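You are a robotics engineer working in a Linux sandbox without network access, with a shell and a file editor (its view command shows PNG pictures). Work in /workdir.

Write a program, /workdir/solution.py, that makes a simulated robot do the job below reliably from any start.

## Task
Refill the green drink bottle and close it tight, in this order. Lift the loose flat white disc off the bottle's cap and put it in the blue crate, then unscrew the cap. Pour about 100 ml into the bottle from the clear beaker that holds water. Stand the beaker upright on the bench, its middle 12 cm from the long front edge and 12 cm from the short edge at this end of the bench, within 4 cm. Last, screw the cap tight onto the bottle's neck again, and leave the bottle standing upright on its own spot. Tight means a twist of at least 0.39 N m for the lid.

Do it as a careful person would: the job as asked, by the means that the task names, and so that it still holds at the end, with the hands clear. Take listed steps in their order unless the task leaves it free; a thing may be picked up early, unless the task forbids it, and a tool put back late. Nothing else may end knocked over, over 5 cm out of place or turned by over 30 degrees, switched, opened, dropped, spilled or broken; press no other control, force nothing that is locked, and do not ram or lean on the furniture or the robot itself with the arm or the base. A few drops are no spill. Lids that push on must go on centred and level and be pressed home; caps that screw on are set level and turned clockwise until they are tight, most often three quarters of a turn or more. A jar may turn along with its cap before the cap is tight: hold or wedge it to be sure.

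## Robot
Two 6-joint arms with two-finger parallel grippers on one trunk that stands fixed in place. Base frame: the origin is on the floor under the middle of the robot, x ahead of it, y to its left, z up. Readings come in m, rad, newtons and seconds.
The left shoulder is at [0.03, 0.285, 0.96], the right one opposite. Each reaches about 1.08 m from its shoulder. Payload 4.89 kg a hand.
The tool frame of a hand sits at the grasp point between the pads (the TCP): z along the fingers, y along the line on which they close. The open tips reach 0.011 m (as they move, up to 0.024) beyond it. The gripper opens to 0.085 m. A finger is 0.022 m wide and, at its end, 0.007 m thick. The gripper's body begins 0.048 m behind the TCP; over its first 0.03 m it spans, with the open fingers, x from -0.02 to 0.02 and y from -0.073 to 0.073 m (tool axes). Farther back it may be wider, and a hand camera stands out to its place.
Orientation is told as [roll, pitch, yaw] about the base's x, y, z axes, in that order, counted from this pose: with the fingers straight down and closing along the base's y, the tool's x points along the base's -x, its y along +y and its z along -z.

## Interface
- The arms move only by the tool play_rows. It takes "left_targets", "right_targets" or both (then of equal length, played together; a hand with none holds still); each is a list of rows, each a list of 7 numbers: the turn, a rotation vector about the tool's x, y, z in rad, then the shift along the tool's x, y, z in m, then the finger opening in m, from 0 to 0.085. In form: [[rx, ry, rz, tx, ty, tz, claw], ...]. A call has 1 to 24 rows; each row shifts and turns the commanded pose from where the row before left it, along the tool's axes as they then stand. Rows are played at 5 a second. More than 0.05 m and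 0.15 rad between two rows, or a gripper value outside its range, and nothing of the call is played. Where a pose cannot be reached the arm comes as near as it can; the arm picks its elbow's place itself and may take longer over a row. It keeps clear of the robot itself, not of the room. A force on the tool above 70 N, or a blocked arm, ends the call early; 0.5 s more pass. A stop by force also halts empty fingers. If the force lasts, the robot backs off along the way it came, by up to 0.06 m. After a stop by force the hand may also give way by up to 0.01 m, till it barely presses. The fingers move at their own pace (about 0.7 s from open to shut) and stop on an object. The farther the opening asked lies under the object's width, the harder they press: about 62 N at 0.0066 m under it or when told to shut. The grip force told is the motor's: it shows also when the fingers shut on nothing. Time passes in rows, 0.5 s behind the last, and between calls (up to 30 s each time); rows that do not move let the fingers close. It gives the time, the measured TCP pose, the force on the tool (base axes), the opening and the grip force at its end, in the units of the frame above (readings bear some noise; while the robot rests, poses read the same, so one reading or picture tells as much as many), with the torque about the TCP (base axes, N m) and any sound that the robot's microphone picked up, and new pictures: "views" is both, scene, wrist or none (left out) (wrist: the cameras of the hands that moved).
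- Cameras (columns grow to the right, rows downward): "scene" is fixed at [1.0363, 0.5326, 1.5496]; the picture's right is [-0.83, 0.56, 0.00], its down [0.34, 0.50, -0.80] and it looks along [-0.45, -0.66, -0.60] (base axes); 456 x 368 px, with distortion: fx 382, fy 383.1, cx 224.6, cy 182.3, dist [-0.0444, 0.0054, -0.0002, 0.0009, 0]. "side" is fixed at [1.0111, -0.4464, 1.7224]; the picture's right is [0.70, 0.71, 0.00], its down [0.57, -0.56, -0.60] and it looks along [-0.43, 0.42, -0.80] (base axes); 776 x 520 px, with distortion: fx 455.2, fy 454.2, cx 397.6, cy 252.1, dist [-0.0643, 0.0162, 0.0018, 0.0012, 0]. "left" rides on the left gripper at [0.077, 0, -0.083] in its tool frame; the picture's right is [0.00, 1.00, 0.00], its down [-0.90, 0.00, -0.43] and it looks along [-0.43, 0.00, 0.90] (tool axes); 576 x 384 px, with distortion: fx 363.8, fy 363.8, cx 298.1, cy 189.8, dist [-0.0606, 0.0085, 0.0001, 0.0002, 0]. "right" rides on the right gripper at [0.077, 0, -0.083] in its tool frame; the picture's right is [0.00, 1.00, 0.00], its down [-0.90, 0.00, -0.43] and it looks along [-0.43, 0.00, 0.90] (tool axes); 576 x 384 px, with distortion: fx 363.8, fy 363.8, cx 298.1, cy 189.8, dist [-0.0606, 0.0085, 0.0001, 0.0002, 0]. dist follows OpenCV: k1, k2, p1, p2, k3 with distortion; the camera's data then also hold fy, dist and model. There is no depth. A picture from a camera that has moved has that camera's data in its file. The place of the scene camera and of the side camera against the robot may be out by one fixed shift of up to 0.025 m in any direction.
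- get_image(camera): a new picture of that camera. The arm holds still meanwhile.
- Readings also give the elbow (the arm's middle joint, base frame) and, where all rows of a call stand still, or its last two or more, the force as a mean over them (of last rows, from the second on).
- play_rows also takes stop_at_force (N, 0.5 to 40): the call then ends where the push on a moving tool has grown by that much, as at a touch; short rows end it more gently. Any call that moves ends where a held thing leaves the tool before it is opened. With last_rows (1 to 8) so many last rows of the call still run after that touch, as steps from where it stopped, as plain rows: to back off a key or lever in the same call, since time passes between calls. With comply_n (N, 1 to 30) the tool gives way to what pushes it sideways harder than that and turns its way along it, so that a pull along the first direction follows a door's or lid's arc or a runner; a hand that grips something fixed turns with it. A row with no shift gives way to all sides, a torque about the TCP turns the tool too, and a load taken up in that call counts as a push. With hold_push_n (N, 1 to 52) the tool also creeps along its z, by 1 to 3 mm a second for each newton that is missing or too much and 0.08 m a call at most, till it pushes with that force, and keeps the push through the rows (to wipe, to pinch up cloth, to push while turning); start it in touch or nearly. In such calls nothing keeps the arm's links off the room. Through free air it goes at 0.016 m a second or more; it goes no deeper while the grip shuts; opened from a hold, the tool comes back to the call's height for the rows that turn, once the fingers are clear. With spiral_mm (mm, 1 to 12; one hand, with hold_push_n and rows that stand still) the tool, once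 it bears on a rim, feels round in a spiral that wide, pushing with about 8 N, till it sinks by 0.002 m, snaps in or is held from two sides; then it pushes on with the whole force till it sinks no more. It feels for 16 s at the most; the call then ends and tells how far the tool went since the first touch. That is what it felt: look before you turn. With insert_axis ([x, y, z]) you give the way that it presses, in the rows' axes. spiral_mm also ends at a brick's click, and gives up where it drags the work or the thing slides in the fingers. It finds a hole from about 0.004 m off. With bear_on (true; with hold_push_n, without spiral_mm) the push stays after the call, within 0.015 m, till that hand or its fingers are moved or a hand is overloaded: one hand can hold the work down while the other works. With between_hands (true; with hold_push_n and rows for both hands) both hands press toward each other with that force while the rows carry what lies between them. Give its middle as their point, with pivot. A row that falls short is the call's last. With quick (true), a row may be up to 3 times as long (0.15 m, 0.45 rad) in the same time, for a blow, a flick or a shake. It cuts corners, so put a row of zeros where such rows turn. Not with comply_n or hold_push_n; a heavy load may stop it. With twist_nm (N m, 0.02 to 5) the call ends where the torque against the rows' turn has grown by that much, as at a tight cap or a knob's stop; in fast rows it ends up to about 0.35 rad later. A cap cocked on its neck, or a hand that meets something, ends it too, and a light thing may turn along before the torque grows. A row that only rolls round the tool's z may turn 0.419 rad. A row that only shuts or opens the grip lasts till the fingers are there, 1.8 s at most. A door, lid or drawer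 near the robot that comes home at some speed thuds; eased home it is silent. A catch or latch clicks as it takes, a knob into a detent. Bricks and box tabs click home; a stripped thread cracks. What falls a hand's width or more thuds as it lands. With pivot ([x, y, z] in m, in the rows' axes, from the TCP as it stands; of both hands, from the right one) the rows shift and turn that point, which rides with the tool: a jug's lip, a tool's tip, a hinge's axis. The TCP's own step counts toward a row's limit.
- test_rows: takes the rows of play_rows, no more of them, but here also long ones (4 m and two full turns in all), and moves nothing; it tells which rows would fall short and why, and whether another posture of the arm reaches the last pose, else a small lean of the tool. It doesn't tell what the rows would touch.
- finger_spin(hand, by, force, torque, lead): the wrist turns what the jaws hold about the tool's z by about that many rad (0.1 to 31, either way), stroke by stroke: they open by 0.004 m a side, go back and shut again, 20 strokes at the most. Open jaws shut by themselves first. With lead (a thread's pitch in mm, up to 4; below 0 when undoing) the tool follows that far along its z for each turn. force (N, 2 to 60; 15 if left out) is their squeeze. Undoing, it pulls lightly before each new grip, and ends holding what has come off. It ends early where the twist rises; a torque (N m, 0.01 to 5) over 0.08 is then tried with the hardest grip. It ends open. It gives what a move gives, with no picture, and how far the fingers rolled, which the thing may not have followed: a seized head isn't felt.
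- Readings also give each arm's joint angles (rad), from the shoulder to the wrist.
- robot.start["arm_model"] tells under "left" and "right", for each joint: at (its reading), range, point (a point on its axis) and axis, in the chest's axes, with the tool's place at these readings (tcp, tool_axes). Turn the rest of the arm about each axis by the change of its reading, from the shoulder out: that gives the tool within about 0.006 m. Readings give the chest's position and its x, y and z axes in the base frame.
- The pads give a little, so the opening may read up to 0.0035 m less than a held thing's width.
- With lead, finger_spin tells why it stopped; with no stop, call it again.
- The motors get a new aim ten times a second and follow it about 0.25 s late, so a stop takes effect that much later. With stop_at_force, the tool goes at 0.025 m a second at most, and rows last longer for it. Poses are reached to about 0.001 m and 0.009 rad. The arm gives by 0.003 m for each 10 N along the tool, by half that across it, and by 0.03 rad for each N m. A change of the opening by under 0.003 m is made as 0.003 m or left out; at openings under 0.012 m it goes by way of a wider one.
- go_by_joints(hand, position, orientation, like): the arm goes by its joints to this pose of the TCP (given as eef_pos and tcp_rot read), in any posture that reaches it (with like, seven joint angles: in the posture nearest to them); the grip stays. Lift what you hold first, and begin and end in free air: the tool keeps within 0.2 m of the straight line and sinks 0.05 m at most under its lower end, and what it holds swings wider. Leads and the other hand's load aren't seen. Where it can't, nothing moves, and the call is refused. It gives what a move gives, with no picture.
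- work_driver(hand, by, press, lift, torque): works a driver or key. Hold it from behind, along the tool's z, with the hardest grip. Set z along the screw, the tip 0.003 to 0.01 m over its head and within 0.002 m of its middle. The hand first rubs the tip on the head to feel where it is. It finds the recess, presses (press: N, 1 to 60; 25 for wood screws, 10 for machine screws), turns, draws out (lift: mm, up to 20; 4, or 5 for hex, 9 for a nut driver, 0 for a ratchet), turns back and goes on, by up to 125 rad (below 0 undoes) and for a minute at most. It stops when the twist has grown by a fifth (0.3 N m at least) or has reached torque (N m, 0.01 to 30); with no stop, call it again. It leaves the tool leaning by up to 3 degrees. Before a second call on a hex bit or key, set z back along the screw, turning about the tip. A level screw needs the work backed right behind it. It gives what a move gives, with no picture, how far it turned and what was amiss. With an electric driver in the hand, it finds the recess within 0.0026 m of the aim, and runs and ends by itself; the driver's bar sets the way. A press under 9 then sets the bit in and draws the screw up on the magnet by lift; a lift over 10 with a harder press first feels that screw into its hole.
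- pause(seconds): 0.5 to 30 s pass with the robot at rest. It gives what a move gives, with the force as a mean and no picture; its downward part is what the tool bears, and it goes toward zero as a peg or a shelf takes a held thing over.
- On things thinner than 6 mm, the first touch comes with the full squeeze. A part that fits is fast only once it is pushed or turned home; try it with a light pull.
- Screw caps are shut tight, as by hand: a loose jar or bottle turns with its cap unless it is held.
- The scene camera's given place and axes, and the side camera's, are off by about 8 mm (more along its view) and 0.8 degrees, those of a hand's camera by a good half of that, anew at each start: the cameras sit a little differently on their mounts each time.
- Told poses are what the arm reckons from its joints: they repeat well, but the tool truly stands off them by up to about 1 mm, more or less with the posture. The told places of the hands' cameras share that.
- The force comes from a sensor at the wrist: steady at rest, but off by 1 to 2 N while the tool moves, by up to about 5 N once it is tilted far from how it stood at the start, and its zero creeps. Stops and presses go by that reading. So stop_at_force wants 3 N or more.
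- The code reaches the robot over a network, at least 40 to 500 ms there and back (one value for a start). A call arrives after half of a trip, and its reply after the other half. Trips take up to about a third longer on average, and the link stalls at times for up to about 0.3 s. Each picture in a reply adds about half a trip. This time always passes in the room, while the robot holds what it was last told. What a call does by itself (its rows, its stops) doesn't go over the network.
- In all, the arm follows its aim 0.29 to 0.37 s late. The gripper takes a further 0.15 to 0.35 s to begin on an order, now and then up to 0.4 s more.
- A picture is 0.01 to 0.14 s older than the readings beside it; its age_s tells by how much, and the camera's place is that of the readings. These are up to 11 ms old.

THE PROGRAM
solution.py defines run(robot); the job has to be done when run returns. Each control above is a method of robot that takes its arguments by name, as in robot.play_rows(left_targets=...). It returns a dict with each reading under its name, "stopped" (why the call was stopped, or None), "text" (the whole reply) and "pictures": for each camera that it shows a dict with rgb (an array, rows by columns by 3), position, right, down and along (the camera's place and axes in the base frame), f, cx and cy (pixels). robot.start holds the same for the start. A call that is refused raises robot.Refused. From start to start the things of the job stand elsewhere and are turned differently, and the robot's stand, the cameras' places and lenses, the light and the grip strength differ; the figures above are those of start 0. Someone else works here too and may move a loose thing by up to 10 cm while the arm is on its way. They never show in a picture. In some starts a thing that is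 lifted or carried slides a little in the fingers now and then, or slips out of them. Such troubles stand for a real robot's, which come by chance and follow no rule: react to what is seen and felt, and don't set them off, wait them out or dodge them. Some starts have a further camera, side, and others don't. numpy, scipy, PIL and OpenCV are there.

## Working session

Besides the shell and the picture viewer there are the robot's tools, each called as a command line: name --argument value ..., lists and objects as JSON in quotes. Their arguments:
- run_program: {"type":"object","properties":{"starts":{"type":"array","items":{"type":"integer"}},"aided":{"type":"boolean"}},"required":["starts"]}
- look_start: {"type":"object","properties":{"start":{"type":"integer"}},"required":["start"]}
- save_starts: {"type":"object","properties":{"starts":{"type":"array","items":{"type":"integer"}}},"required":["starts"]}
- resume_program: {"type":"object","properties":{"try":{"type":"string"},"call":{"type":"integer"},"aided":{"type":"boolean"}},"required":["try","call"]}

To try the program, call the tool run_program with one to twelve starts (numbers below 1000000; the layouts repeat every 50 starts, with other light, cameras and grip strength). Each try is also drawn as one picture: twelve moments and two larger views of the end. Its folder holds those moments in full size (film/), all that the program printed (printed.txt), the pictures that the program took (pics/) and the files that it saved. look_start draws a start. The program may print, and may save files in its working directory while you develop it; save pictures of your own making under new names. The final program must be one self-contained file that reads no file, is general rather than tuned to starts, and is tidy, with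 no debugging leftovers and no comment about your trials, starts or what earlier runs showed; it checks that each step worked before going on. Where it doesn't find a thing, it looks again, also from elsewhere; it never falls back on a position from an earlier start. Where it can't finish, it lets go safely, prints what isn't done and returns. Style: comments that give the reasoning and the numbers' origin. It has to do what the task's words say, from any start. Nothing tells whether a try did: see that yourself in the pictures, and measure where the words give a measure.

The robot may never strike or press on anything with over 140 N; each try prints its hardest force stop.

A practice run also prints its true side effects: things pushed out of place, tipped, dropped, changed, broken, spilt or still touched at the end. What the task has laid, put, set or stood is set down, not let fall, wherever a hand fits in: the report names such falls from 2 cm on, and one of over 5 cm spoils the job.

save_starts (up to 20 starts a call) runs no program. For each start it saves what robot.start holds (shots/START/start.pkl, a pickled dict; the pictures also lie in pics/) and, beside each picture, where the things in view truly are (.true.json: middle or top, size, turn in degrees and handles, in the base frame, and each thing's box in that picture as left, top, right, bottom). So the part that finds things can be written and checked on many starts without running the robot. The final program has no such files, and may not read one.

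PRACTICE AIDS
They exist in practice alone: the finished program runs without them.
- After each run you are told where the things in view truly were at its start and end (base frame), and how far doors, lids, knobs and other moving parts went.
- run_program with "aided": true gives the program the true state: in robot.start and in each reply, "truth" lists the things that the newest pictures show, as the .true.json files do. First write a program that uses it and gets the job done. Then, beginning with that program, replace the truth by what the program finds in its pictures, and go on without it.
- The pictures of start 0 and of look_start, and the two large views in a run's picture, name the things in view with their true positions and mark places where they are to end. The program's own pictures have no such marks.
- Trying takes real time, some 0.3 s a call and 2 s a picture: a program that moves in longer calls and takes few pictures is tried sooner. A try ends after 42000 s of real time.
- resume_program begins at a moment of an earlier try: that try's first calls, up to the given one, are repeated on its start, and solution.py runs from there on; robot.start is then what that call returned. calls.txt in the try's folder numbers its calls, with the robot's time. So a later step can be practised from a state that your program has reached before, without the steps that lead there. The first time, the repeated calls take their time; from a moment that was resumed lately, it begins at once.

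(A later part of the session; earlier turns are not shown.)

```bash
cd /workdir; cat > /tmp/summ.py <<'E'
import pickle,json,glob,os
for s in sorted(int(x) for x in os.listdir('shots')):
    d=pickle.load(open(f'shots/{s}/start.pkl','rb'))
    T={}
    for f in glob.glob(f'shots/{s}/pics/*.true.json'):
        for t in json.load(open(f))['things']: T[t['name']]=t
    def c(n,sz=True):
        t=T.get(n)
        return f"{n[:6]} {t['centre']} {t['size'] if sz else ''} y{t['yaw']}" if t else n+' none'
    print(s,list(d['pictures'].keys())[3:],c('drink bottle'),c('plastic lid'),c('beaker'),c('sample crate',0),c('lab bench',0), set(T)-{'drink bottle','plastic lid','beaker','sample crate','lab bench'}, d['chest position'])
E
python3 /tmp/summ.py
```

```text
0 ['side'] drink  [0.96, -0.115, 0.892] [0.064, 0.064, 0.225] y-35.0 plasti [0.96, -0.115, 1.014] [0.074, 0.074, 0.011] y-90.0 beaker [0.79, 0.188, 0.841] [0.092, 0.09, 0.122] y167.0 sample [0.715, -0.178, 0.83]  y-11.0 lab be [1.027, -1.615, 0.39]  y-90.0 set() [-0.0001, -0.0001, 0.9601]
1 ['side'] drink  [0.91, -0.015, 0.892] [0.064, 0.064, 0.225] y-35.0 plasti [0.91, -0.015, 1.014] [0.074, 0.074, 0.011] y-90.0 beaker [0.782, 0.301, 0.841] [0.092, 0.09, 0.122] y-141.0 sample [0.708, -0.042, 0.83]  y0.0 lab be [0.977, -1.515, 0.39]  y-90.0 set() [-0.0001, 0.0, 0.96]
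2 ['side'] drink  [0.86, -0.065, 0.892] [0.064, 0.064, 0.225] y-35.0 plasti [0.86, -0.065, 1.014] [0.074, 0.074, 0.011] y-90.0 beaker [0.534, 0.281, 0.841] [0.092, 0.09, 0.122] y175.0 sample [0.635, -0.129, 0.83]  y174.0 lab be [0.927, -1.565, 0.39]  y-90.0 set() [-0.0, -0.0001, 0.96]
3 ['side'] drink  [0.91, -0.065, 0.892] [0.064, 0.064, 0.225] y-35.0 plasti [0.91, -0.065, 1.014] [0.074, 0.074, 0.011] y-90.0 beaker [0.6, 0.057, 0.841] [0.092, 0.09, 0.122] y-100.0 sample [0.628, -0.158, 0.83]  y-94.0 lab be [0.977, -1.565, 0.39]  y-90.0 set() [0.0001, -0.0001, 0.96]
4 ['side'] drink  [0.96, -0.064, 0.892] [0.064, 0.064, 0.225] y-35.0 plasti [0.96, -0.064, 1.014] [0.074, 0.074, 0.011] y-90.0 beaker [0.898, 0.252, 0.841] [0.092, 0.09, 0.122] y12.0 sample [0.732, -0.109, 0.83]  y11.0 lab be [1.027, -1.565, 0.39]  y-90.0 set() [-0.0003, -0.0, 0.9598]
5 ['side'] drink  [0.91, -0.065, 0.892] [0.064, 0.064, 0.225] y-35.0 plasti [0.91, -0.065, 1.014] [0.074, 0.074, 0.011] y-90.0 beaker [0.832, 0.248, 0.841] [0.092, 0.09, 0.122] y-136.0 sample [0.623, -0.151, 0.83]  y-84.0 lab be [0.977, -1.565, 0.39]  y-90.0 set() [-0.0, 0.0, 0.9601]
6 ['side'] drink  [0.86, -0.115, 0.892] [0.064, 0.064, 0.225] y-35.0 plasti [0.86, -0.115, 1.014] [0.074, 0.074, 0.011] y-90.0 beaker [0.609, 0.223, 0.841] [0.092, 0.09, 0.122] y116.0 sample [0.617, -0.167, 0.83]  y-108.0 lab be [0.927, -1.615, 0.39]  y-90.0 {'sample bag'} [-0.0, -0.0001, 0.9601]
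7 ['side'] drink  [0.91, -0.065, 0.892] [0.064, 0.064, 0.225] y-35.0 plasti [0.91, -0.065, 1.014] [0.074, 0.074, 0.011] y-90.0 beaker [0.861, 0.242, 0.841] [0.092, 0.09, 0.122] y-145.0 sample [0.688, -0.089, 0.83]  y-96.0 lab be [0.977, -1.565, 0.39]  y-90.0 set() [-0.0002, -0.0001, 0.96]
8 ['side'] drink  [0.96, -0.065, 0.892] [0.064, 0.064, 0.225] y-35.0 plasti [0.96, -0.065, 1.014] [0.074, 0.074, 0.011] y-90.0 beaker [0.783, 0.193, 0.841] [0.092, 0.09, 0.122] y-162.0 sample [0.721, -0.171, 0.83]  y-99.0 lab be [1.027, -1.565, 0.39]  y-90.0 set() [0.0, 0.0001, 0.9602]
9 ['side'] drink  [0.91, -0.115, 0.892] [0.064, 0.064, 0.225] y-35.0 plasti [0.91, -0.115, 1.014] [0.074, 0.074, 0.011] y-90.0 beaker [0.623, -0.007, 0.841] [0.092, 0.09, 0.122] y-180.0 sample [0.671, -0.221, 0.83]  y-99.0 lab be [0.977, -1.615, 0.39]  y-90.0 set() [-0.0, -0.0, 0.9599]
10 ['side'] drink  [0.91, -0.064, 0.892] [0.064, 0.064, 0.225] y-35.0 plasti [0.91, -0.064, 1.014] [0.074, 0.074, 0.011] y-90.0 beaker [0.583, 0.119, 0.841] [0.092, 0.09, 0.122] y-98.0 sample [0.641, -0.089, 0.83]  y-86.0 lab be [0.977, -1.565, 0.39]  y-90.0 set() [-0.0001, 0.0002, 0.9602]
11 ['side'] drink  [0.91, -0.065, 0.892] [0.064, 0.064, 0.225] y-35.0 plasti [0.91, -0.065, 1.014] [0.074, 0.074, 0.011] y-90.0 beaker [0.659, 0.269, 0.841] [0.092, 0.09, 0.122] y-147.0 sample [0.671, -0.171, 0.83]  y-99.0 lab be [0.977, -1.565, 0.39]  y-90.0 set() [0.0, 0.0002, 0.96]
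12 ['side'] drink  [0.91, -0.015, 0.892] [0.064, 0.064, 0.225] y-35.0 plasti [0.91, -0.015, 1.014] [0.074, 0.074, 0.011] y-90.0 beaker [0.807, 0.315, 0.841] [0.092, 0.09, 0.122] y-110.0 sample [0.698, -0.092, 0.83]  y178.0 lab be [0.977, -1.515, 0.39]  y-90.0 set() [0.0001, 0.0, 0.9601]
13 ['side'] drink  [0.91, -0.064, 0.892] [0.064, 0.064, 0.225] y-35.0 plasti [0.91, -0.064, 1.014] [0.074, 0.074, 0.011] y-90.0 beaker [0.638, 0.102, 0.841] [0.092, 0.09, 0.122] y-84.0 sample [0.648, -0.117, 0.83]  y-98.0 lab be [0.977, -1.565, 0.39]  y-90.0 set() [0.0, 0.0, 0.9601]
14 ['side'] drink  [0.86, -0.015, 0.892] [0.064, 0.064, 0.225] y-35.0 plasti [0.86, -0.015, 1.014] [0.074, 0.074, 0.011] y-90.0 beaker [0.703, 0.122, 0.841] [0.092, 0.09, 0.122] y115.0 sample [0.66, -0.103, 0.83]  y-180.0 lab be [0.927, -1.515, 0.39]  y-90.0 set() [-0.0002, 0.0, 0.9601]
15 ['side'] drink  [0.96, -0.015, 0.892] [0.064, 0.064, 0.225] y-35.0 plasti [0.96, -0.015, 1.014] [0.074, 0.074, 0.011] y-90.0 beaker [0.787, 0.314, 0.841] [0.092, 0.09, 0.122] y101.0 sample [0.65, -0.077, 0.83]  y177.0 lab be [1.027, -1.515, 0.39]  y-90.0 set() [0.0001, -0.0001, 0.9601]
16 ['side'] drink  [0.86, -0.015, 0.892] [0.064, 0.064, 0.225] y-35.0 plasti [0.86, -0.015, 1.014] [0.074, 0.074, 0.011] y-90.0 beaker [0.657, 0.313, 0.841] [0.092, 0.09, 0.122] y168.0 sample [0.618, 0.01, 0.83]  y-84.0 lab be [0.927, -1.515, 0.39]  y-90.0 set() [0.0002, -0.0001, 0.9601]
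17 ['side'] drink  [0.91, -0.015, 0.892] [0.064, 0.064, 0.225] y-35.0 plasti [0.91, -0.015, 1.014] [0.074, 0.074, 0.011] y-90.0 beaker [0.901, 0.291, 0.841] [0.092, 0.09, 0.122] y-75.0 sample [0.647, -0.024, 0.83]  y0.0 lab be [0.977, -1.515, 0.39]  y-90.0 set() [-0.0001, -0.0001, 0.9598]
18 ['side'] drink  [0.91, -0.065, 0.892] [0.064, 0.064, 0.225] y-35.0 plasti [0.91, -0.065, 1.014] [0.074, 0.074, 0.011] y-90.0 beaker [0.875, 0.269, 0.841] [0.092, 0.09, 0.122] y64.0 sample [0.642, -0.088, 0.83]  y40.0 lab be [0.977, -1.565, 0.39]  y-90.0 {'sample bag'} [0.0002, 0.0002, 0.9598]
19 ['side'] drink  [0.91, -0.064, 0.892] [0.064, 0.064, 0.225] y-35.0 plasti [0.91, -0.064, 1.014] [0.074, 0.074, 0.011] y-90.0 beaker [0.884, 0.229, 0.841] [0.092, 0.09, 0.122] y1.0 sample [0.68, -0.089, 0.83]  y-104.0 lab be [0.977, -1.565, 0.39]  y-90.0 set() [-0.0, 0.0001, 0.96]
20 ['side'] drink  [0.96, -0.015, 0.892] [0.064, 0.064, 0.225] y-35.0 plasti [0.96, -0.015, 1.014] [0.074, 0.074, 0.011] y-90.0 beaker [0.742, 0.312, 0.841] [0.092, 0.09, 0.122] y73.0 sample [0.677, -0.118, 0.83]  y-99.0 lab be [1.027, -1.515, 0.39]  y-90.0 set() [0.0, 0.0001, 0.96]
21 ['side'] drink  [0.96, -0.115, 0.892] [0.064, 0.064, 0.225] y-35.0 plasti [0.96, -0.115, 1.014] [0.074, 0.074, 0.011] y-90.0 beaker [0.749, 0.194, 0.841] [0.092, 0.09, 0.122] y-159.0 sample [0.74, -0.092, 0.83]  y8.0 lab be [1.027, -1.615, 0.39]  y-90.0 set() [0.0001, -0.0, 0.96]
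22 ['side'] drink  [0.96, -0.015, 0.892] [0.064, 0.064, 0.225] y-35.0 plasti [0.96, -0.015, 1.014] [0.074, 0.074, 0.011] y-90.0 beaker [0.793, 0.322, 0.841] [0.092, 0.09, 0.122] y-25.0 sample [0.656, -0.071, 0.83]  y-11.0 lab be [1.027, -1.515, 0.39]  y-90.0 set() [-0.0, 0.0, 0.9601]
23 ['side'] drink  [0.86, -0.115, 0.892] [0.064, 0.064, 0.225] y-35.0 plasti [0.86, -0.115, 1.014] [0.074, 0.074, 0.011] y-90.0 beaker [0.736, 0.181, 0.841] [0.092, 0.09, 0.122] y5.0 sample [0.6, -0.162, 0.83]  y-106.0 lab be [0.927, -1.615, 0.39]  y-90.0 set() [0.0, -0.0001, 0.9601]
24 ['side'] drink  [0.86, -0.065, 0.892] [0.064, 0.064, 0.225] y-35.0 plasti [0.86, -0.065, 1.014] [0.074, 0.074, 0.011] y-90.0 beaker [0.67, 0.154, 0.841] [0.092, 0.09, 0.122] y-172.0 sample [0.578, -0.097, 0.83]  y-79.0 lab be [0.927, -1.565, 0.39]  y-90.0 {'sample bag'} [-0.0001, -0.0001, 0.96]
25 ['side'] drink  [0.86, -0.015, 0.892] [0.064, 0.064, 0.225] y-35.0 plasti [0.86, -0.015, 1.014] [0.074, 0.074, 0.011] y-90.0 beaker [0.634, 0.326, 0.841] [0.092, 0.09, 0.122] y-169.0 sample [0.577, -0.122, 0.83]  y-97.0 lab be [0.927, -1.515, 0.39]  y-90.0 {'sample bag'} [0.0, -0.0001, 0.96]
26 ['side'] drink  [0.91, -0.064, 0.892] [0.064, 0.064, 0.225] y-35.0 plasti [0.91, -0.064, 1.014] [0.074, 0.074, 0.011] y-90.0 beaker [0.684, 0.254, 0.841] [0.092, 0.09, 0.122] y117.0 sample [0.661, -0.074, 0.83]  y86.0 lab be [0.977, -1.565, 0.39]  y-90.0 set() [0.0, -0.0, 0.96]
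27 ['side'] drink  [0.91, -0.115, 0.892] [0.064, 0.064, 0.225] y-35.0 plasti [0.91, -0.115, 1.014] [0.074, 0.074, 0.011] y-90.0 beaker [0.551, 0.045, 0.841] [0.092, 0.09, 0.122] y131.0 sample [0.671, -0.221, 0.83]  y-99.0 lab be [0.977, -1.615, 0.39]  y-90.0 set() [-0.0001, 0.0, 0.9601]
28 ['side'] drink  [0.91, -0.114, 0.892] [0.064, 0.064, 0.225] y-35.0 plasti [0.91, -0.114, 1.014] [0.074, 0.074, 0.011] y-90.0 beaker [0.818, 0.203, 0.841] [0.092, 0.09, 0.122] y-136.0 sample [0.609, -0.125, 0.83]  y-12.0 lab be [0.977, -1.615, 0.39]  y-90.0 set() [-0.0001, -0.0002, 0.9599]
29 ['side'] drink  [0.86, -0.014, 0.892] [0.064, 0.064, 0.225] y-35.0 plasti [0.86, -0.014, 1.014] [0.074, 0.074, 0.011] y-90.0 beaker [0.673, 0.29, 0.841] [0.092, 0.09, 0.122] y97.0 sample [0.6, -0.101, 0.83]  y-96.0 lab be [0.927, -1.515, 0.39]  y-90.0 set() [-0.0, -0.0002, 0.96]
30 ['side'] drink  [0.91, -0.064, 0.892] [0.064, 0.064, 0.225] y-35.0 plasti [0.91, -0.064, 1.014] [0.074, 0.074, 0.011] y-90.0 beaker [0.741, 0.118, 0.841] [0.092, 0.09, 0.122] y-115.0 sample [0.661, -0.107, 0.83]  y82.0 lab be [0.977, -1.565, 0.39]  y-90.0 set() [-0.0001, 0.0, 0.96]
31 ['side'] drink  [0.96, -0.115, 0.892] [0.064, 0.064, 0.225] y-35.0 plasti [0.96, -0.115, 1.014] [0.074, 0.074, 0.011] y-90.0 beaker [0.628, 0.023, 0.841] [0.092, 0.09, 0.122] y-170.0 sample [0.721, -0.221, 0.83]  y-99.0 lab be [1.027, -1.615, 0.39]  y-90.0 set() [-0.0, -0.0, 0.9599]
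32 ['side'] drink  [0.91, -0.114, 0.892] [0.064, 0.064, 0.225] y-35.0 plasti [0.91, -0.114, 1.014] [0.074, 0.074, 0.011] y-90.0 beaker [0.706, 0.099, 0.841] [0.092, 0.09, 0.122] y14.0 sample [0.659, -0.109, 0.83]  y93.0 lab be [0.977, -1.615, 0.39]  y-90.0 set() [-0.0001, -0.0002, 0.9598]
33 ['side'] drink  [0.86, -0.065, 0.892] [0.064, 0.064, 0.225] y-35.0 plasti [0.86, -0.065, 1.014] [0.074, 0.074, 0.011] y-90.0 beaker [0.588, 0.036, 0.841] [0.092, 0.09, 0.122] y176.0 sample [0.637, -0.172, 0.83]  y-97.0 lab be [0.927, -1.565, 0.39]  y-90.0 set() [-0.0, -0.0001, 0.9601]
34 ['side'] drink  [0.91, -0.015, 0.892] [0.064, 0.064, 0.225] y-35.0 plasti [0.91, -0.015, 1.014] [0.074, 0.074, 0.011] y-90.0 beaker [0.761, 0.166, 0.841] [0.092, 0.09, 0.122] y-90.0 sample [0.658, -0.024, 0.83]  y-93.0 lab be [0.977, -1.515, 0.39]  y-90.0 set() [-0.0002, 0.0001, 0.96]
35 ['side'] drink  [0.91, -0.115, 0.892] [0.064, 0.064, 0.225] y-35.0 plasti [0.91, -0.115, 1.014] [0.074, 0.074, 0.011] y-90.0 beaker [0.766, 0.029, 0.841] [0.092, 0.09, 0.122] y-168.0 sample [0.659, -0.208, 0.83]  y-105.0 lab be [0.977, -1.615, 0.39]  y-90.0 set() [-0.0001, 0.0001, 0.96]
36 ['side'] drink  [0.91, -0.065, 0.892] [0.064, 0.064, 0.225] y-35.0 plasti [0.91, -0.065, 1.014] [0.074, 0.074, 0.011] y-90.0 beaker [0.682, 0.155, 0.841] [0.092, 0.09, 0.122] y100.0 sample [0.657, -0.124, 0.83]  y128.0 lab be [0.977, -1.565, 0.39]  y-90.0 {'sample bag'} [0.0, 0.0, 0.9599]
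37 ['side'] drink  [0.96, -0.065, 0.892] [0.064, 0.064, 0.225] y-35.0 plasti [0.96, -0.065, 1.014] [0.074, 0.074, 0.011] y-90.0 beaker [0.75, 0.2, 0.841] [0.092, 0.09, 0.122] y-146.0 sample [0.739, -0.134, 0.83]  y-14.0 lab be [1.027, -1.565, 0.39]  y-90.0 set() [0.0001, -0.0002, 0.96]
38 ['side'] drink  [0.91, -0.015, 0.892] [0.064, 0.064, 0.225] y-35.0 plasti [0.91, -0.015, 1.014] [0.074, 0.074, 0.011] y-90.0 beaker [0.755, 0.289, 0.841] [0.092, 0.09, 0.122] y4.0 sample [0.653, -0.072, 0.83]  y70.0 lab be [0.977, -1.515, 0.39]  y-90.0 set() [-0.0, 0.0001, 0.96]
39 ['side'] drink  [0.91, -0.114, 0.892] [0.064, 0.064, 0.225] y-35.0 plasti [0.91, -0.114, 1.014] [0.074, 0.074, 0.011] y-90.0 beaker [0.565, 0.218, 0.841] [0.092, 0.09, 0.122] y-72.0 sample [0.646, -0.125, 0.83]  y152.0 lab be [0.977, -1.615, 0.39]  y-90.0 set() [0.0, 0.0001, 0.96]
40 ['side'] drink  [0.96, -0.064, 0.892] [0.064, 0.064, 0.225] y-35.0 plasti [0.96, -0.064, 1.014] [0.074, 0.074, 0.011] y-90.0 beaker [0.817, 0.246, 0.841] [0.092, 0.09, 0.122] y97.0 sample [0.711, -0.086, 0.83]  y33.0 lab be [1.027, -1.565, 0.39]  y-90.0 set() [0.0001, 0.0002, 0.96]
41 ['side'] drink  [0.91, -0.065, 0.892] [0.064, 0.064, 0.225] y-35.0 plasti [0.91, -0.065, 1.014] [0.074, 0.074, 0.011] y-90.0 beaker [0.874, 0.241, 0.841] [0.092, 0.09, 0.122] y21.0 sample [0.671, -0.171, 0.83]  y-99.0 lab be [0.977, -1.565, 0.39]  y-90.0 set() [0.0001, 0.0, 0.9601]
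42 ['side'] drink  [0.91, -0.065, 0.892] [0.064, 0.064, 0.225] y-35.0 plasti [0.91, -0.065, 1.014] [0.074, 0.074, 0.011] y-90.0 beaker [0.776, 0.24, 0.841] [0.092, 0.09, 0.122] y-106.0 sample [0.609, -0.043, 0.83]  y175.0 lab be [0.977, -1.565, 0.39]  y-90.0 {'sample bag'} [-0.0, 0.0001, 0.96]
43 ['side'] drink  [0.86, -0.115, 0.892] [0.064, 0.064, 0.225] y-35.0 plasti [0.86, -0.115, 1.014] [0.074, 0.074, 0.011] y-90.0 beaker [0.597, 0.061, 0.841] [0.092, 0.09, 0.122] y-7.0 sample [0.621, -0.221, 0.83]  y-99.0 lab be [0.927, -1.615, 0.39]  y-90.0 set() [-0.0001, -0.0001, 0.9599]
44 ['side'] drink  [0.91, -0.114, 0.892] [0.064, 0.064, 0.225] y-35.0 plasti [0.91, -0.114, 1.014] [0.074, 0.074, 0.011] y-90.0 beaker [0.887, 0.183, 0.841] [0.092, 0.09, 0.122] y85.0 sample [0.706, -0.171, 0.83]  y-168.0 lab be [0.977, -1.615, 0.39]  y-90.0 set() [0.0001, -0.0002, 0.9598]
45 ['side'] drink  [0.86, -0.065, 0.892] [0.064, 0.064, 0.225] y-35.0 plasti [0.86, -0.065, 1.014] [0.074, 0.074, 0.011] y-90.0 beaker [0.687, 0.154, 0.841] [0.092, 0.09, 0.122] y-139.0 sample [0.626, -0.134, 0.83]  y174.0 lab be [0.927, -1.565, 0.39]  y-90.0 set() [0.0, 0.0001, 0.96]
46 ['side'] drink  [0.96, -0.065, 0.892] [0.064, 0.064, 0.225] y-35.0 plasti [0.96, -0.065, 1.014] [0.074, 0.074, 0.011] y-90.0 beaker [0.727, 0.096, 0.841] [0.092, 0.09, 0.122] y10.0 sample [0.698, -0.127, 0.83]  y-99.0 lab be [1.027, -1.565, 0.39]  y-90.0 set() [0.0001, -0.0001, 0.9599]
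47 ['side'] drink  [0.96, -0.065, 0.892] [0.064, 0.064, 0.225] y-35.0 plasti [0.96, -0.065, 1.014] [0.074, 0.074, 0.011] y-90.0 beaker [0.789, 0.235, 0.841] [0.092, 0.09, 0.122] y116.0 sample [0.771, -0.075, 0.83]  y180.0 lab be [1.027, -1.565, 0.39]  y-90.0 set() [-0.0002, 0.0, 0.9599]
48 ['side'] drink  [0.91, -0.115, 0.892] [0.064, 0.064, 0.225] y-35.0 plasti [0.91, -0.115, 1.014] [0.074, 0.074, 0.011] y-90.0 beaker [0.697, 0.157, 0.841] [0.092, 0.09, 0.122] y22.0 sample [0.636, -0.174, 0.83]  y-109.0 lab be [0.977, -1.615, 0.39]  y-90.0 set() [0.0, 0.0001, 0.9599]
49 ['side'] drink  [0.91, -0.115, 0.892] [0.064, 0.064, 0.225] y-35.0 plasti [0.91, -0.115, 1.014] [0.074, 0.074, 0.011] y-90.0 beaker [0.56, 0.045, 0.841] [0.092, 0.09, 0.122] y7.0 sample [0.665, -0.182, 0.83]  y175.0 lab be [0.977, -1.615, 0.39]  y-90.0 {'sample bag'} [0.0001, -0.0002, 0.9598]
50 ['side'] drink  [0.96, -0.115, 0.892] [0.064, 0.064, 0.225] y-35.0 plasti [0.96, -0.115, 1.014] [0.074, 0.074, 0.011] y-90.0 beaker [0.79, 0.188, 0.841] [0.092, 0.09, 0.122] y167.0 sample [0.715, -0.178, 0.83]  y-11.0 lab be [1.027, -1.615, 0.39]  y-90.0 set() [-0.0001, -0.0001, 0.9599]
51 ['side'] drink  [0.91, -0.015, 0.892] [0.064, 0.064, 0.225] y-35.0 plasti [0.91, -0.015, 1.014] [0.074, 0.074, 0.011] y-90.0 beaker [0.782, 0.301, 0.841] [0.092, 0.09, 0.122] y-141.0 sample [0.708, -0.042, 0.83]  y0.0 lab be [0.977, -1.515, 0.39]  y-90.0 set() [-0.0002, 0.0002, 0.9601]
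52 ['side'] drink  [0.86, -0.064, 0.892] [0.064, 0.064, 0.225] y-35.0 plasti [0.86, -0.064, 1.014] [0.074, 0.074, 0.011] y-90.0 beaker [0.534, 0.281, 0.841] [0.092, 0.09, 0.122] y175.0 sample [0.635, -0.129, 0.83]  y174.0 lab be [0.927, -1.565, 0.39]  y-90.0 set() [-0.0002, 0.0001, 0.96]
53 ['side'] drink  [0.91, -0.065, 0.892] [0.064, 0.064, 0.225] y-35.0 plasti [0.91, -0.065, 1.014] [0.074, 0.074, 0.011] y-90.0 beaker [0.6, 0.057, 0.841] [0.092, 0.09, 0.122] y-100.0 sample [0.628, -0.158, 0.83]  y-94.0 lab be [0.977, -1.565, 0.39]  y-90.0 set() [-0.0, -0.0001, 0.96]
54 ['side'] drink  [0.96, -0.065, 0.892] [0.064, 0.064, 0.225] y-35.0 plasti [0.96, -0.065, 1.014] [0.074, 0.074, 0.011] y-90.0 beaker [0.898, 0.252, 0.841] [0.092, 0.09, 0.122] y12.0 sample [0.732, -0.109, 0.83]  y11.0 lab be [1.027, -1.565, 0.39]  y-90.0 set() [0.0, 0.0001, 0.96]
55 ['side'] drink  [0.91, -0.064, 0.892] [0.064, 0.064, 0.225] y-35.0 plasti [0.91, -0.064, 1.014] [0.074, 0.074, 0.011] y-90.0 beaker [0.832, 0.248, 0.841] [0.092, 0.09, 0.122] y-135.0 sample [0.623, -0.151, 0.83]  y-84.0 lab be [0.977, -1.565, 0.39]  y-90.0 set() [-0.0001, -0.0001, 0.9601]
56 ['side'] drink  [0.86, -0.115, 0.892] [0.064, 0.064, 0.225] y-35.0 plasti [0.86, -0.115, 1.014] [0.074, 0.074, 0.011] y-90.0 beaker [0.609, 0.223, 0.841] [0.092, 0.09, 0.122] y116.0 sample [0.617, -0.167, 0.83]  y-108.0 lab be [0.927, -1.615, 0.39]  y-90.0 set() [0.0, -0.0001, 0.96]
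57 ['side'] drink  [0.91, -0.065, 0.892] [0.064, 0.064, 0.225] y-35.0 plasti [0.91, -0.065, 1.014] [0.074, 0.074, 0.011] y-90.0 beaker [0.861, 0.242, 0.841] [0.092, 0.09, 0.122] y-145.0 sample [0.688, -0.089, 0.83]  y-96.0 lab be [0.977, -1.565, 0.39]  y-90.0 set() [-0.0, 0.0, 0.96]
58 ['side'] drink  [0.96, -0.064, 0.892] [0.064, 0.064, 0.225] y-35.0 plasti [0.96, -0.064, 1.014] [0.074, 0.074, 0.011] y-90.0 beaker [0.783, 0.193, 0.841] [0.092, 0.09, 0.122] y-162.0 sample [0.721, -0.171, 0.83]  y-99.0 lab be [1.027, -1.565, 0.39]  y-90.0 set() [-0.0001, 0.0, 0.9601]
59 ['side'] drink  [0.91, -0.115, 0.892] [0.064, 0.064, 0.225] y-35.0 plasti [0.91, -0.115, 1.014] [0.074, 0.074, 0.011] y-90.0 beaker [0.623, -0.007, 0.841] [0.092, 0.09, 0.122] y-180.0 sample [0.671, -0.221, 0.83]  y-99.0 lab be [0.977, -1.615, 0.39]  y-90.0 set() [0.0002, -0.0001, 0.9599]
```

```bash
cd /workdir; mkdir -p dev; cat > dev/mont.py <<'E'
import sys,cv2,numpy as np
def mont(files,out,cols,scale=1.0,labels=None):
    ims=[cv2.imread(f) if isinstance(f,str) else f for f in files]
    ims=[cv2.resize(i,None,fx=scale,fy=scale,interpolation=cv2.INTER_AREA if scale<1 else cv2.INTER_CUBIC) for i in ims]
    h=max(i.shape[0] for i in ims); w=max(i.shape[1] for i in ims)
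    rows=(len(ims)+cols-1)//cols
    M=np.zeros((rows*h,cols*w,3),np.uint8)
    for k,i in enumerate(ims):
        r,c=divmod(k,cols); M[r*h:r*h+i.shape[0],c*w:c*w+i.shape[1]]=i
        if labels: cv2.putText(M,str(labels[k]),(c*w+3,r*h+14),0,0.5,(0,255,255),1)
    cv2.imwrite(out,M)
if __name__=='__main__':
    mont(sys.argv[4:],sys.argv[1],int(sys.argv[2]),float(sys.argv[3]),labels=[f.replace('/pics','')[-28:] for f in sys.argv[4:]])
E
python3 dev/mont.py /tmp/a.png 4 1 shots/{0,1,2,3,4,5,6,7,8,9,10,11}/pics/000_scene.png; python3 dev/mont.py /tmp/b.png 3 0.8 shots/{0,1,2,3,4,5,6,7,8}/pics/000_side.png
```

```text
(no output)
```

View /tmp/a.png

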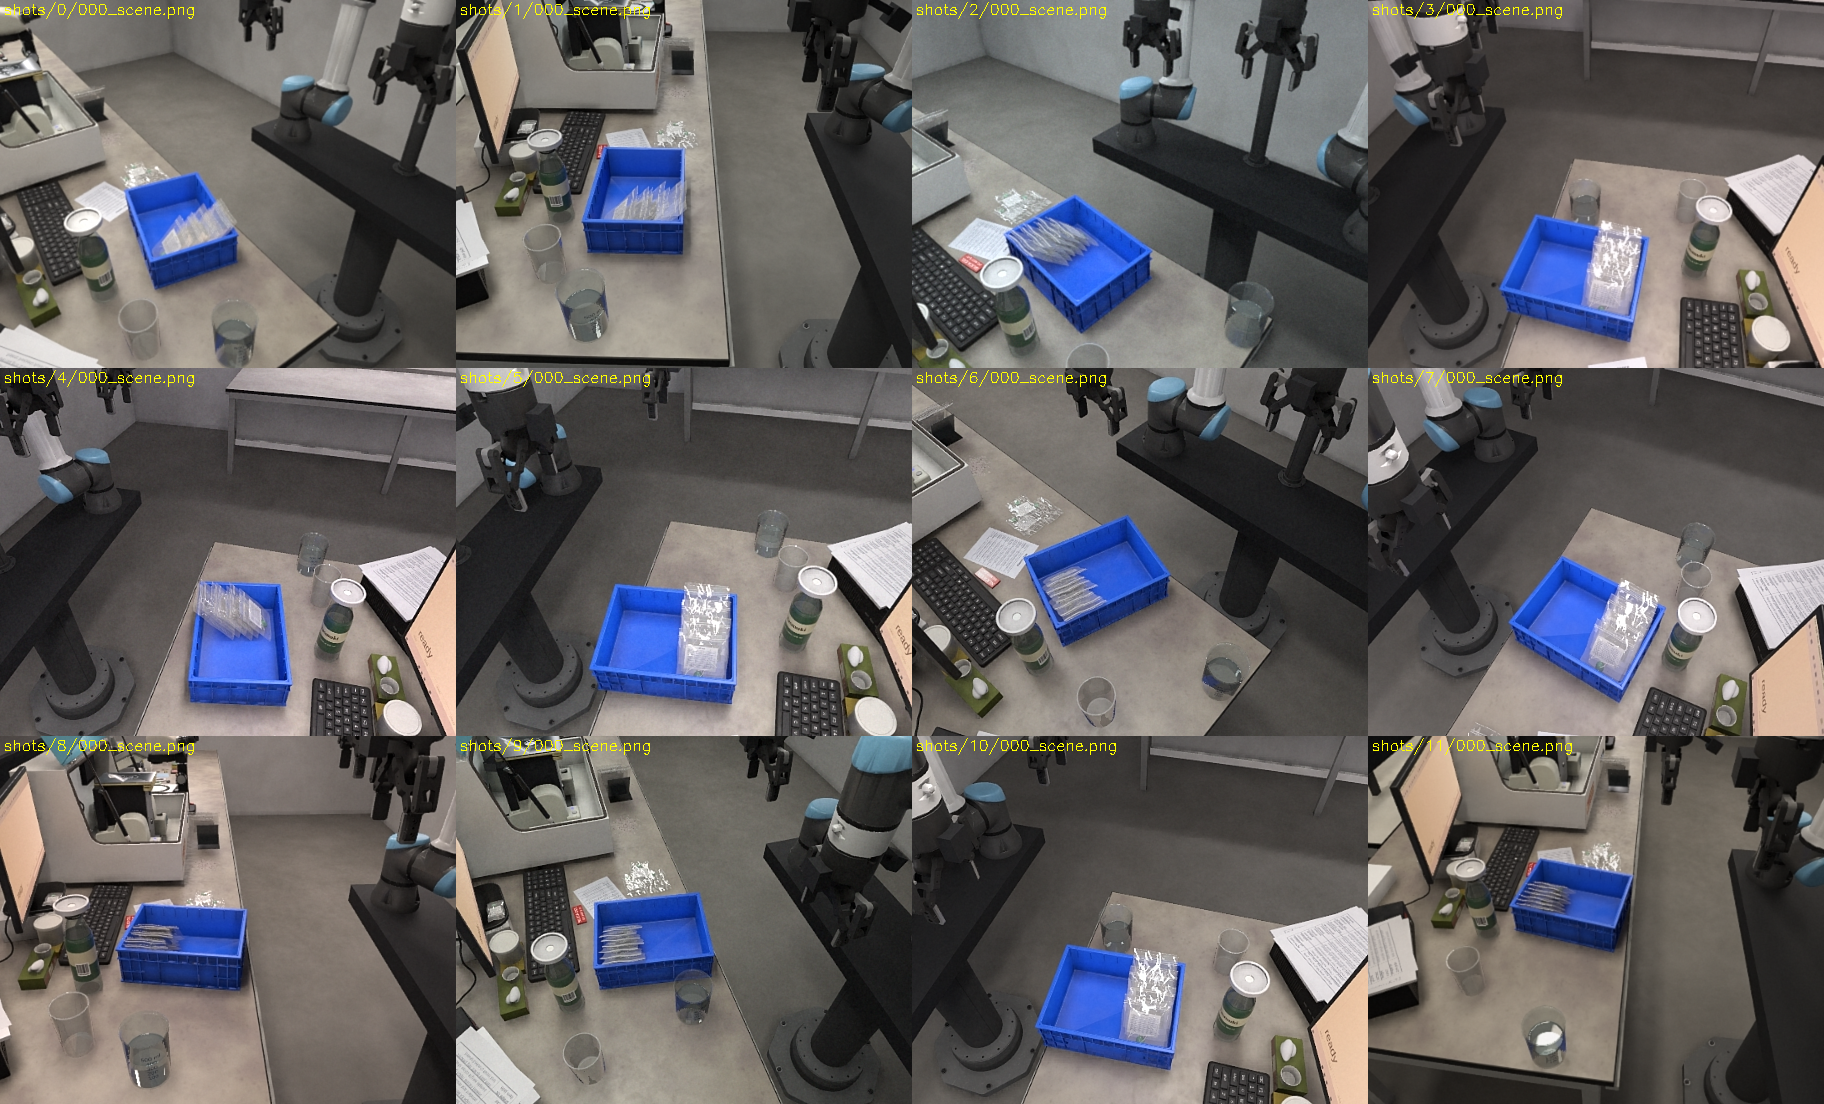

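View /tmp/b.png

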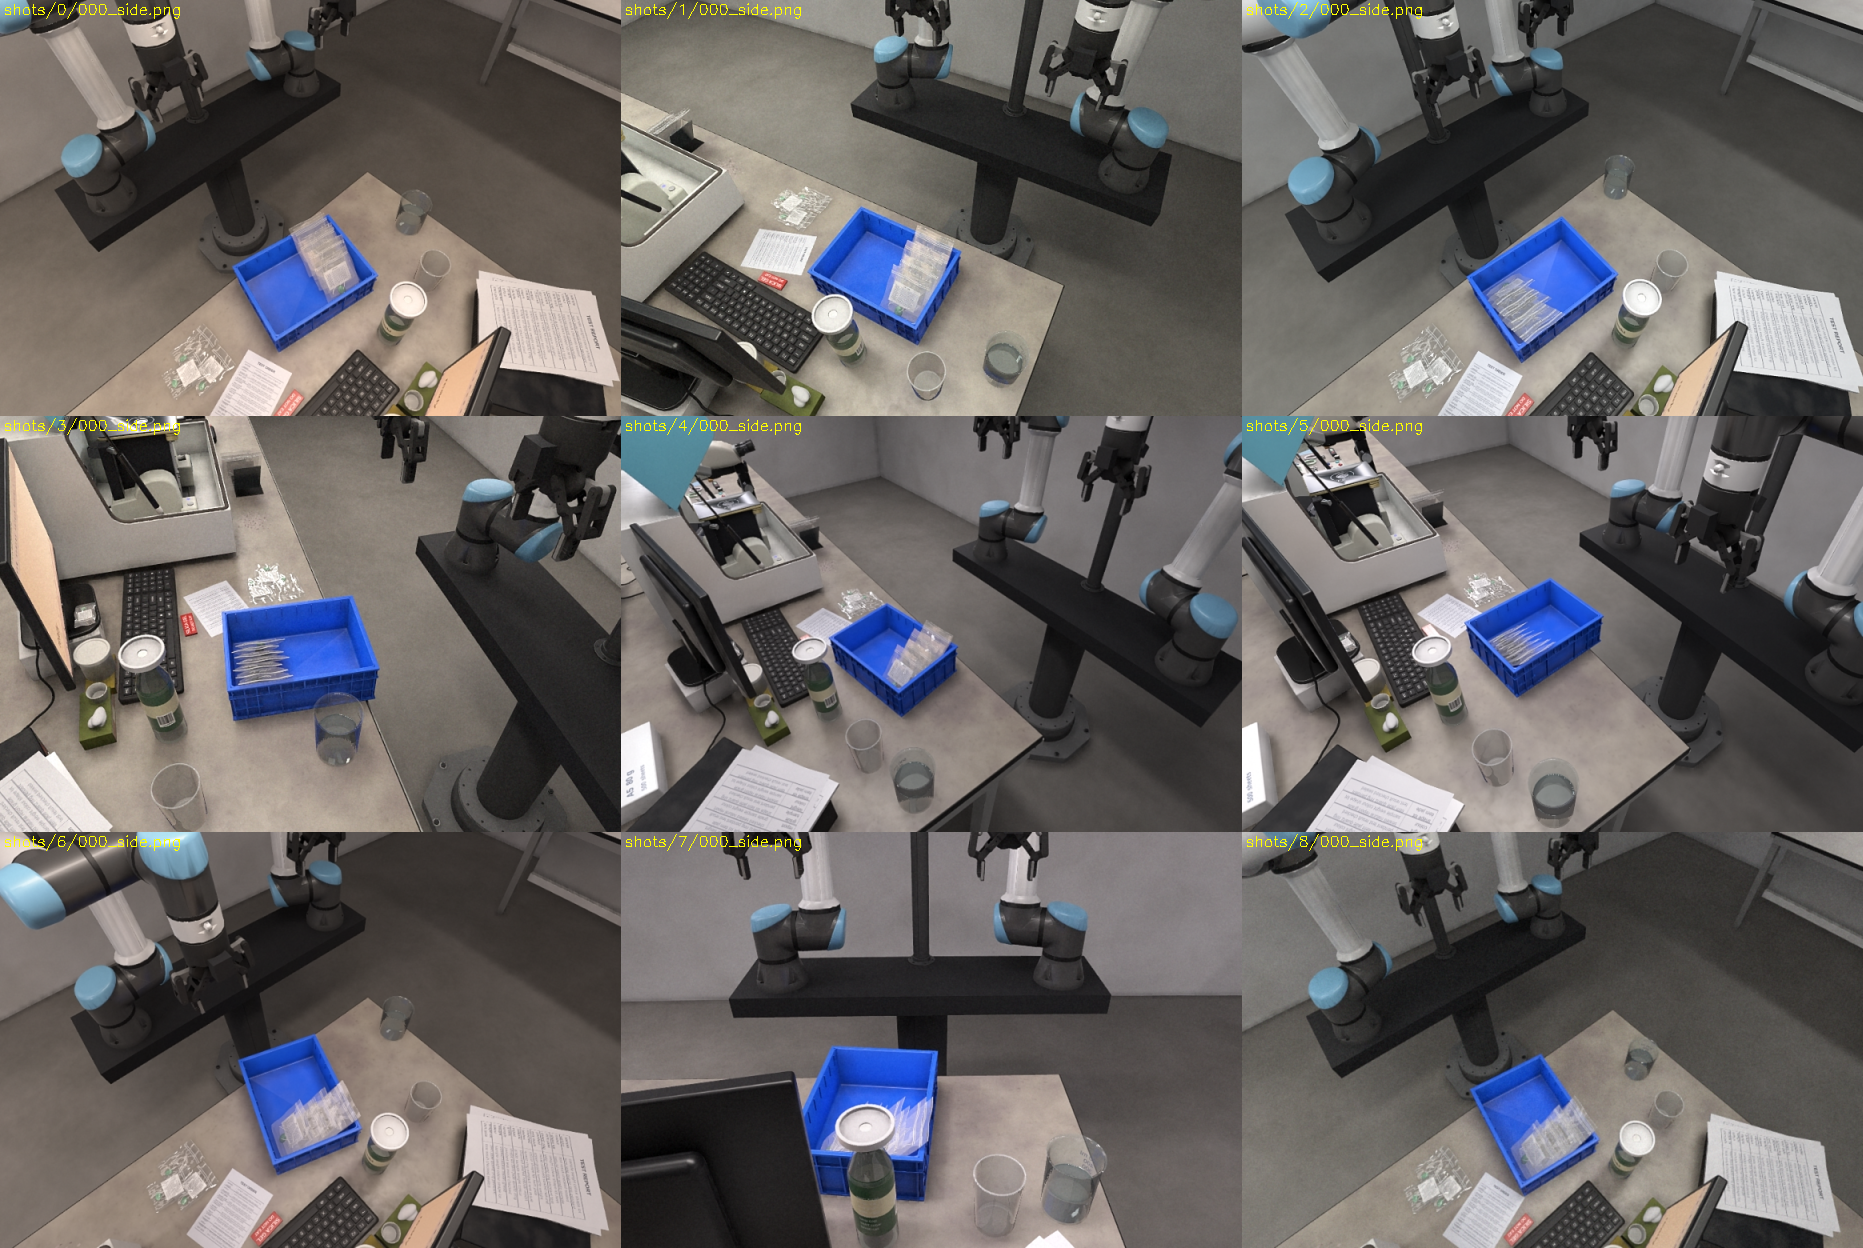

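```bash
cd /workdir; cat > dev/base.py <<'E'
import math, pickle, json
import numpy as np, cv2
from scipy.spatial.transform import Rotation as Rot
R0=np.diag([-1.,1.,-1.])
def rot_of(rpy): return Rot.from_euler('xyz',rpy).as_matrix()@R0
def rpy_of(R): return Rot.from_matrix(R@R0.T).as_euler('xyz')
def rv(v): return Rot.from_rotvec(v).as_matrix()
def tool_R(yaw,down,cam_up=False):
    """fingers point along heading yaw, 'down' rad below the level."""
    z=np.array([math.cos(yaw)*math.cos(down),math.sin(yaw)*math.cos(down),-math.sin(down)])
    y=np.array([-math.sin(yaw),math.cos(yaw),0.])
    if cam_up: y=-y
    return np.column_stack([np.cross(y,z),y,z])
class Kin:
    def __init__(s,start,hand):
        m=start['arm_model'][hand]; idx=[0,1,3,4,5,6]; s.idx=idx
        c=np.array(start['chest position']); A=np.array(start['chest axes']).T
        s.at=np.array(m['at'])[idx]; s.rng=np.array(m['range'])[idx]
        s.pt=np.array(m['point'])[idx]@A.T+c; s.ax=np.array(m['axis'])[idx]@A.T
        s.ax/=np.linalg.norm(s.ax,axis=1)[:,None]
        s.tcp=A@np.array(m['tcp'])+c; s.R=Rot.from_matrix(A@np.array(m['tool_axes']).T).as_matrix()
    def fk(s,q):
        R=np.eye(3); t=np.zeros(3); P=[];X=[]
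        for i in range(6):
            P.append(R@s.pt[i]+t); X.append(R@s.ax[i])
            a=s.ax[i]; d=q[i]-s.at[i]
            K=np.array([[0,-a[2],a[1]],[a[2],0,-a[0]],[-a[1],a[0],0]])
            Ri=np.eye(3)+math.sin(d)*K+(1-math.cos(d))*K@K
            t=t+R@(s.pt[i]-Ri@s.pt[i]); R=R@Ri
        return R@s.tcp+t,R@s.R,np.array(P),np.array(X)
    def ik(s,p,R,q,n=60):
        q=np.array(q,float)
        for _ in range(n):
            pp,RR,P,X=s.fk(q)
            e=np.r_[p-pp,0.3*Rot.from_matrix(R@RR.T).as_rotvec()]
            if np.linalg.norm(e)<1e-4: return q
            J=np.vstack([np.cross(X,pp-P).T,0.3*X.T])
            dq=J.T@np.linalg.solve(J@J.T+1e-4*np.eye(6),e)
            q=np.clip(q+dq*min(1,0.4/np.abs(dq).max()),s.rng[:,0],s.rng[:,1])
        return None
def project(cam,P):
    P=np.atleast_2d(P)-cam['position']
    z=P@cam['along']; x=P@cam['right']/z; y=P@cam['down']/z
    k1,k2,p1,p2,k3=cam['dist']; r2=x*x+y*y; f=1+k1*r2+k2*r2*r2+k3*r2**3
    xd=x*f+2*p1*x*y+p2*(r2+2*x*x); yd=y*f+p1*(r2+2*y*y)+2*p2*x*y
    return np.column_stack([cam['f']*xd+cam['cx'],cam['fy']*yd+cam['cy']])
def rays(cam,uv):
    K=np.array([[cam['f'],0,cam['cx']],[0,cam['fy'],cam['cy']],[0,0,1]])
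    n=cv2.undistortPoints(np.array(uv,float).reshape(-1,1,2),K,np.array(cam['dist'],float)).reshape(-1,2)
    return n[:,:1]*cam['right']+n[:,1:]*cam['down']+cam['along']
def on_plane(cam,uv,z):
    d=rays(cam,uv); return cam['position']+d*((z-cam['position'][2])/d[:,2])[:,None]
E
cat > /tmp/t.py <<'E'
import sys; sys.path.insert(0,'/workdir/dev')
from base import *
np.set_printoptions(precision=2,suppress=True)
d=pickle.load(open('shots/0/start.pkl','rb'))
rng=np.random.default_rng(0)
def allsol(K,p,R):
    S=[]
    for _ in range(25):
        q=K.ik(np.array(p),R,rng.uniform(K.rng[:,0],K.rng[:,1])*[.3,1,1,1,1,1])
        if q is not None and not any(np.abs(q-x).max()<.05 for x in S): S.append(q)
    return S
K=Kin(d,'right')
for p in [(0.96,-0.015,1.014),(0.86,-.115,1.014)]:
  for down in (75,60,45):
    for yaw in (0,25):
      print(p,down,yaw,allsol(K,p,tool_R(np.radians(yaw),np.radians(down))))
for p in [(0.96,-0.015,0.9),(0.86,-.115,.9)]:
  for down in (0,20):
    for yaw in (0,25,50,75):
      S=allsol(K,p,tool_R(np.radians(yaw),np.radians(down),True))
      print(p,down,yaw,[(q,K.fk(q)[2][3]) for q in S])
E
python3 /tmp/t.py
python3 - <<'E'
import cv2,json,numpy as np,sys
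sys.path.insert(0,'/workdir/dev')
from mont import mont
L=[]
for s,c,n in [(7,'side','beaker'),(1,'scene','beaker'),(8,'scene','beaker'),(3,'side','beaker'),(7,'side','drink bottle'),(3,'side','drink bottle'),(2,'left','beaker'),(10,'left','beaker')]:
    t=[t for t in json.load(open(f'/workdir/shots/{s}/pics/000_{c}.true.json'))['things'] if t['name']==n][0]
    im=cv2.imread(f'/workdir/shots/{s}/pics/000_{c}.png'); b=t['box']; cx=(b[0]+b[2])//2; cy=(b[1]+b[3])//2-(15 if 'bott' in n else 0)
    im=cv2.copyMakeBorder(im,100,100,100,100,0); h=100 if 'bott' in n else 65
    L.append(cv2.resize(im[cy+100-h:cy+100+h,cx+100-h:cx+100+h],(400,400),interpolation=cv2.INTER_CUBIC))
mont(L,'/tmp/a.png',4)
E
```

```text
(0.96, -0.015, 1.014) 75 0 []
(0.96, -0.015, 1.014) 75 25 []
(0.96, -0.015, 1.014) 60 0 [array([0.33, 1.17, 0.27, 1.94, 1.73, 0.29]), array([-2.51, -1.43,  0.29,  1.57, -1.27,  0.57])]
(0.96, -0.015, 1.014) 60 25 [array([ 0.27,  1.09,  0.43,  2.04,  1.49, -0.15]), array([-2.57, -1.51,  0.43,  1.55, -1.5 ,  0.12])]
(0.96, -0.015, 1.014) 45 0 [array([0.35, 1.03, 0.71, 2.49, 1.81, 0.25])]
(0.96, -0.015, 1.014) 45 25 [array([ 0.26,  0.97,  0.82,  2.57,  1.44, -0.13])]
(0.86, -0.115, 1.014) 75 0 [array([0.22, 0.78, 0.89, 1.93, 1.63, 0.22])]
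(0.86, -0.115, 1.014) 75 25 [array([ 0.19,  0.77,  0.91,  1.93,  1.51, -0.24])]
(0.86, -0.115, 1.014) 60 0 [array([0.24, 0.69, 1.18, 2.38, 1.69, 0.21])]
(0.86, -0.115, 1.014) 60 25 [array([ 0.17,  0.67,  1.21,  2.39,  1.44, -0.23])]
(0.86, -0.115, 1.014) 45 0 [array([0.26, 0.67, 1.37, 2.81, 1.75, 0.18]), array([ 0.26,  1.11,  0.19, -1.07, -1.75, -2.96])]
(0.86, -0.115, 1.014) 45 25 [array([ 0.15,  0.64,  1.42,  2.83,  1.37, -0.21]), array([ 0.15,  1.  ,  0.4 , -0.97, -1.37,  2.94])]
(0.96, -0.015, 0.9) 0 0 [(array([ 0.38,  1.17,  0.74,  0.33, -1.95, -0.  ]), array([ 0.76, -0.13,  1.  ]))]
(0.96, -0.015, 0.9) 0 25 [(array([ 0.24,  1.08,  0.91,  0.42, -1.37, -0.  ]), array([ 0.77, -0.24,  1.  ]))]
(0.96, -0.015, 0.9) 0 50 [(array([ 0.11,  1.18,  0.71,  0.32, -0.81, -0.  ]), array([ 0.82, -0.33,  1.  ]))]
(0.96, -0.015, 0.9) 0 75 []
(0.96, -0.015, 0.9) 20 0 [(array([ 0.37,  1.25,  0.87,  3.32,  1.92, -3.01]), array([ 0.74, -0.15,  0.89]))]
(0.96, -0.015, 0.9) 20 25 [(array([ 0.24,  1.18,  0.5 , -0.24, -1.39, -0.07]), array([ 0.82, -0.23,  1.08]))]
(0.96, -0.015, 0.9) 20 50 [(array([0.13, 1.23, 0.9 , 3.24, 0.88, 2.84]), array([ 0.79, -0.32,  0.89]))]
(0.96, -0.015, 0.9) 20 75 [(array([0.06, 1.32, 0.63, 2.67, 0.47, 2.34]), array([ 0.83, -0.37,  0.92]))]
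(0.86, -0.115, 0.9) 0 0 [(array([ 0.29,  0.84,  1.41,  0.67, -1.86, -0.  ]), array([ 0.65, -0.24,  1.  ]))]
(0.86, -0.115, 0.9) 0 25 [(array([ 0.12,  0.8 ,  1.49,  0.71, -1.25, -0.  ]), array([ 0.66, -0.34,  1.  ]))]
(0.86, -0.115, 0.9) 0 50 [(array([-0.02,  0.88,  1.33,  0.63, -0.68, -0.  ]), array([ 0.7 , -0.43,  1.  ]))]
(0.86, -0.115, 0.9) 0 75 [(array([-0.09,  1.07,  0.93,  0.43, -0.18, -0.  ]), array([ 0.79, -0.48,  1.  ]))]
(0.86, -0.115, 0.9) 20 0 [(array([ 0.28,  0.84,  1.17,  0.08, -1.83,  0.1 ]), array([ 0.7 , -0.23,  1.08])), (array([ 0.28,  0.99,  1.48,  3.67,  1.83, -3.04]), array([ 0.63, -0.25,  0.89]))]
(0.86, -0.115, 0.9) 20 25 [(array([ 0.12,  0.8 ,  1.26,  0.12, -1.28, -0.11]), array([ 0.71, -0.33,  1.08])), (array([0.12, 0.96, 1.55, 3.71, 1.28, 3.03]), array([ 0.63, -0.34,  0.89]))]
(0.86, -0.115, 0.9) 20 50 [(array([-0.  ,  0.92,  1.03, -0.13, -0.76, -0.39]), array([ 0.76, -0.42,  1.07])), (array([-0.  ,  0.98,  1.47,  3.5 ,  0.76,  2.75]), array([ 0.66, -0.42,  0.9 ]))]
(0.86, -0.115, 0.9) 20 75 [(array([-0.07,  0.98,  1.32,  2.79,  0.4 ,  2.1 ]), array([ 0.7 , -0.46,  0.94]))]
```

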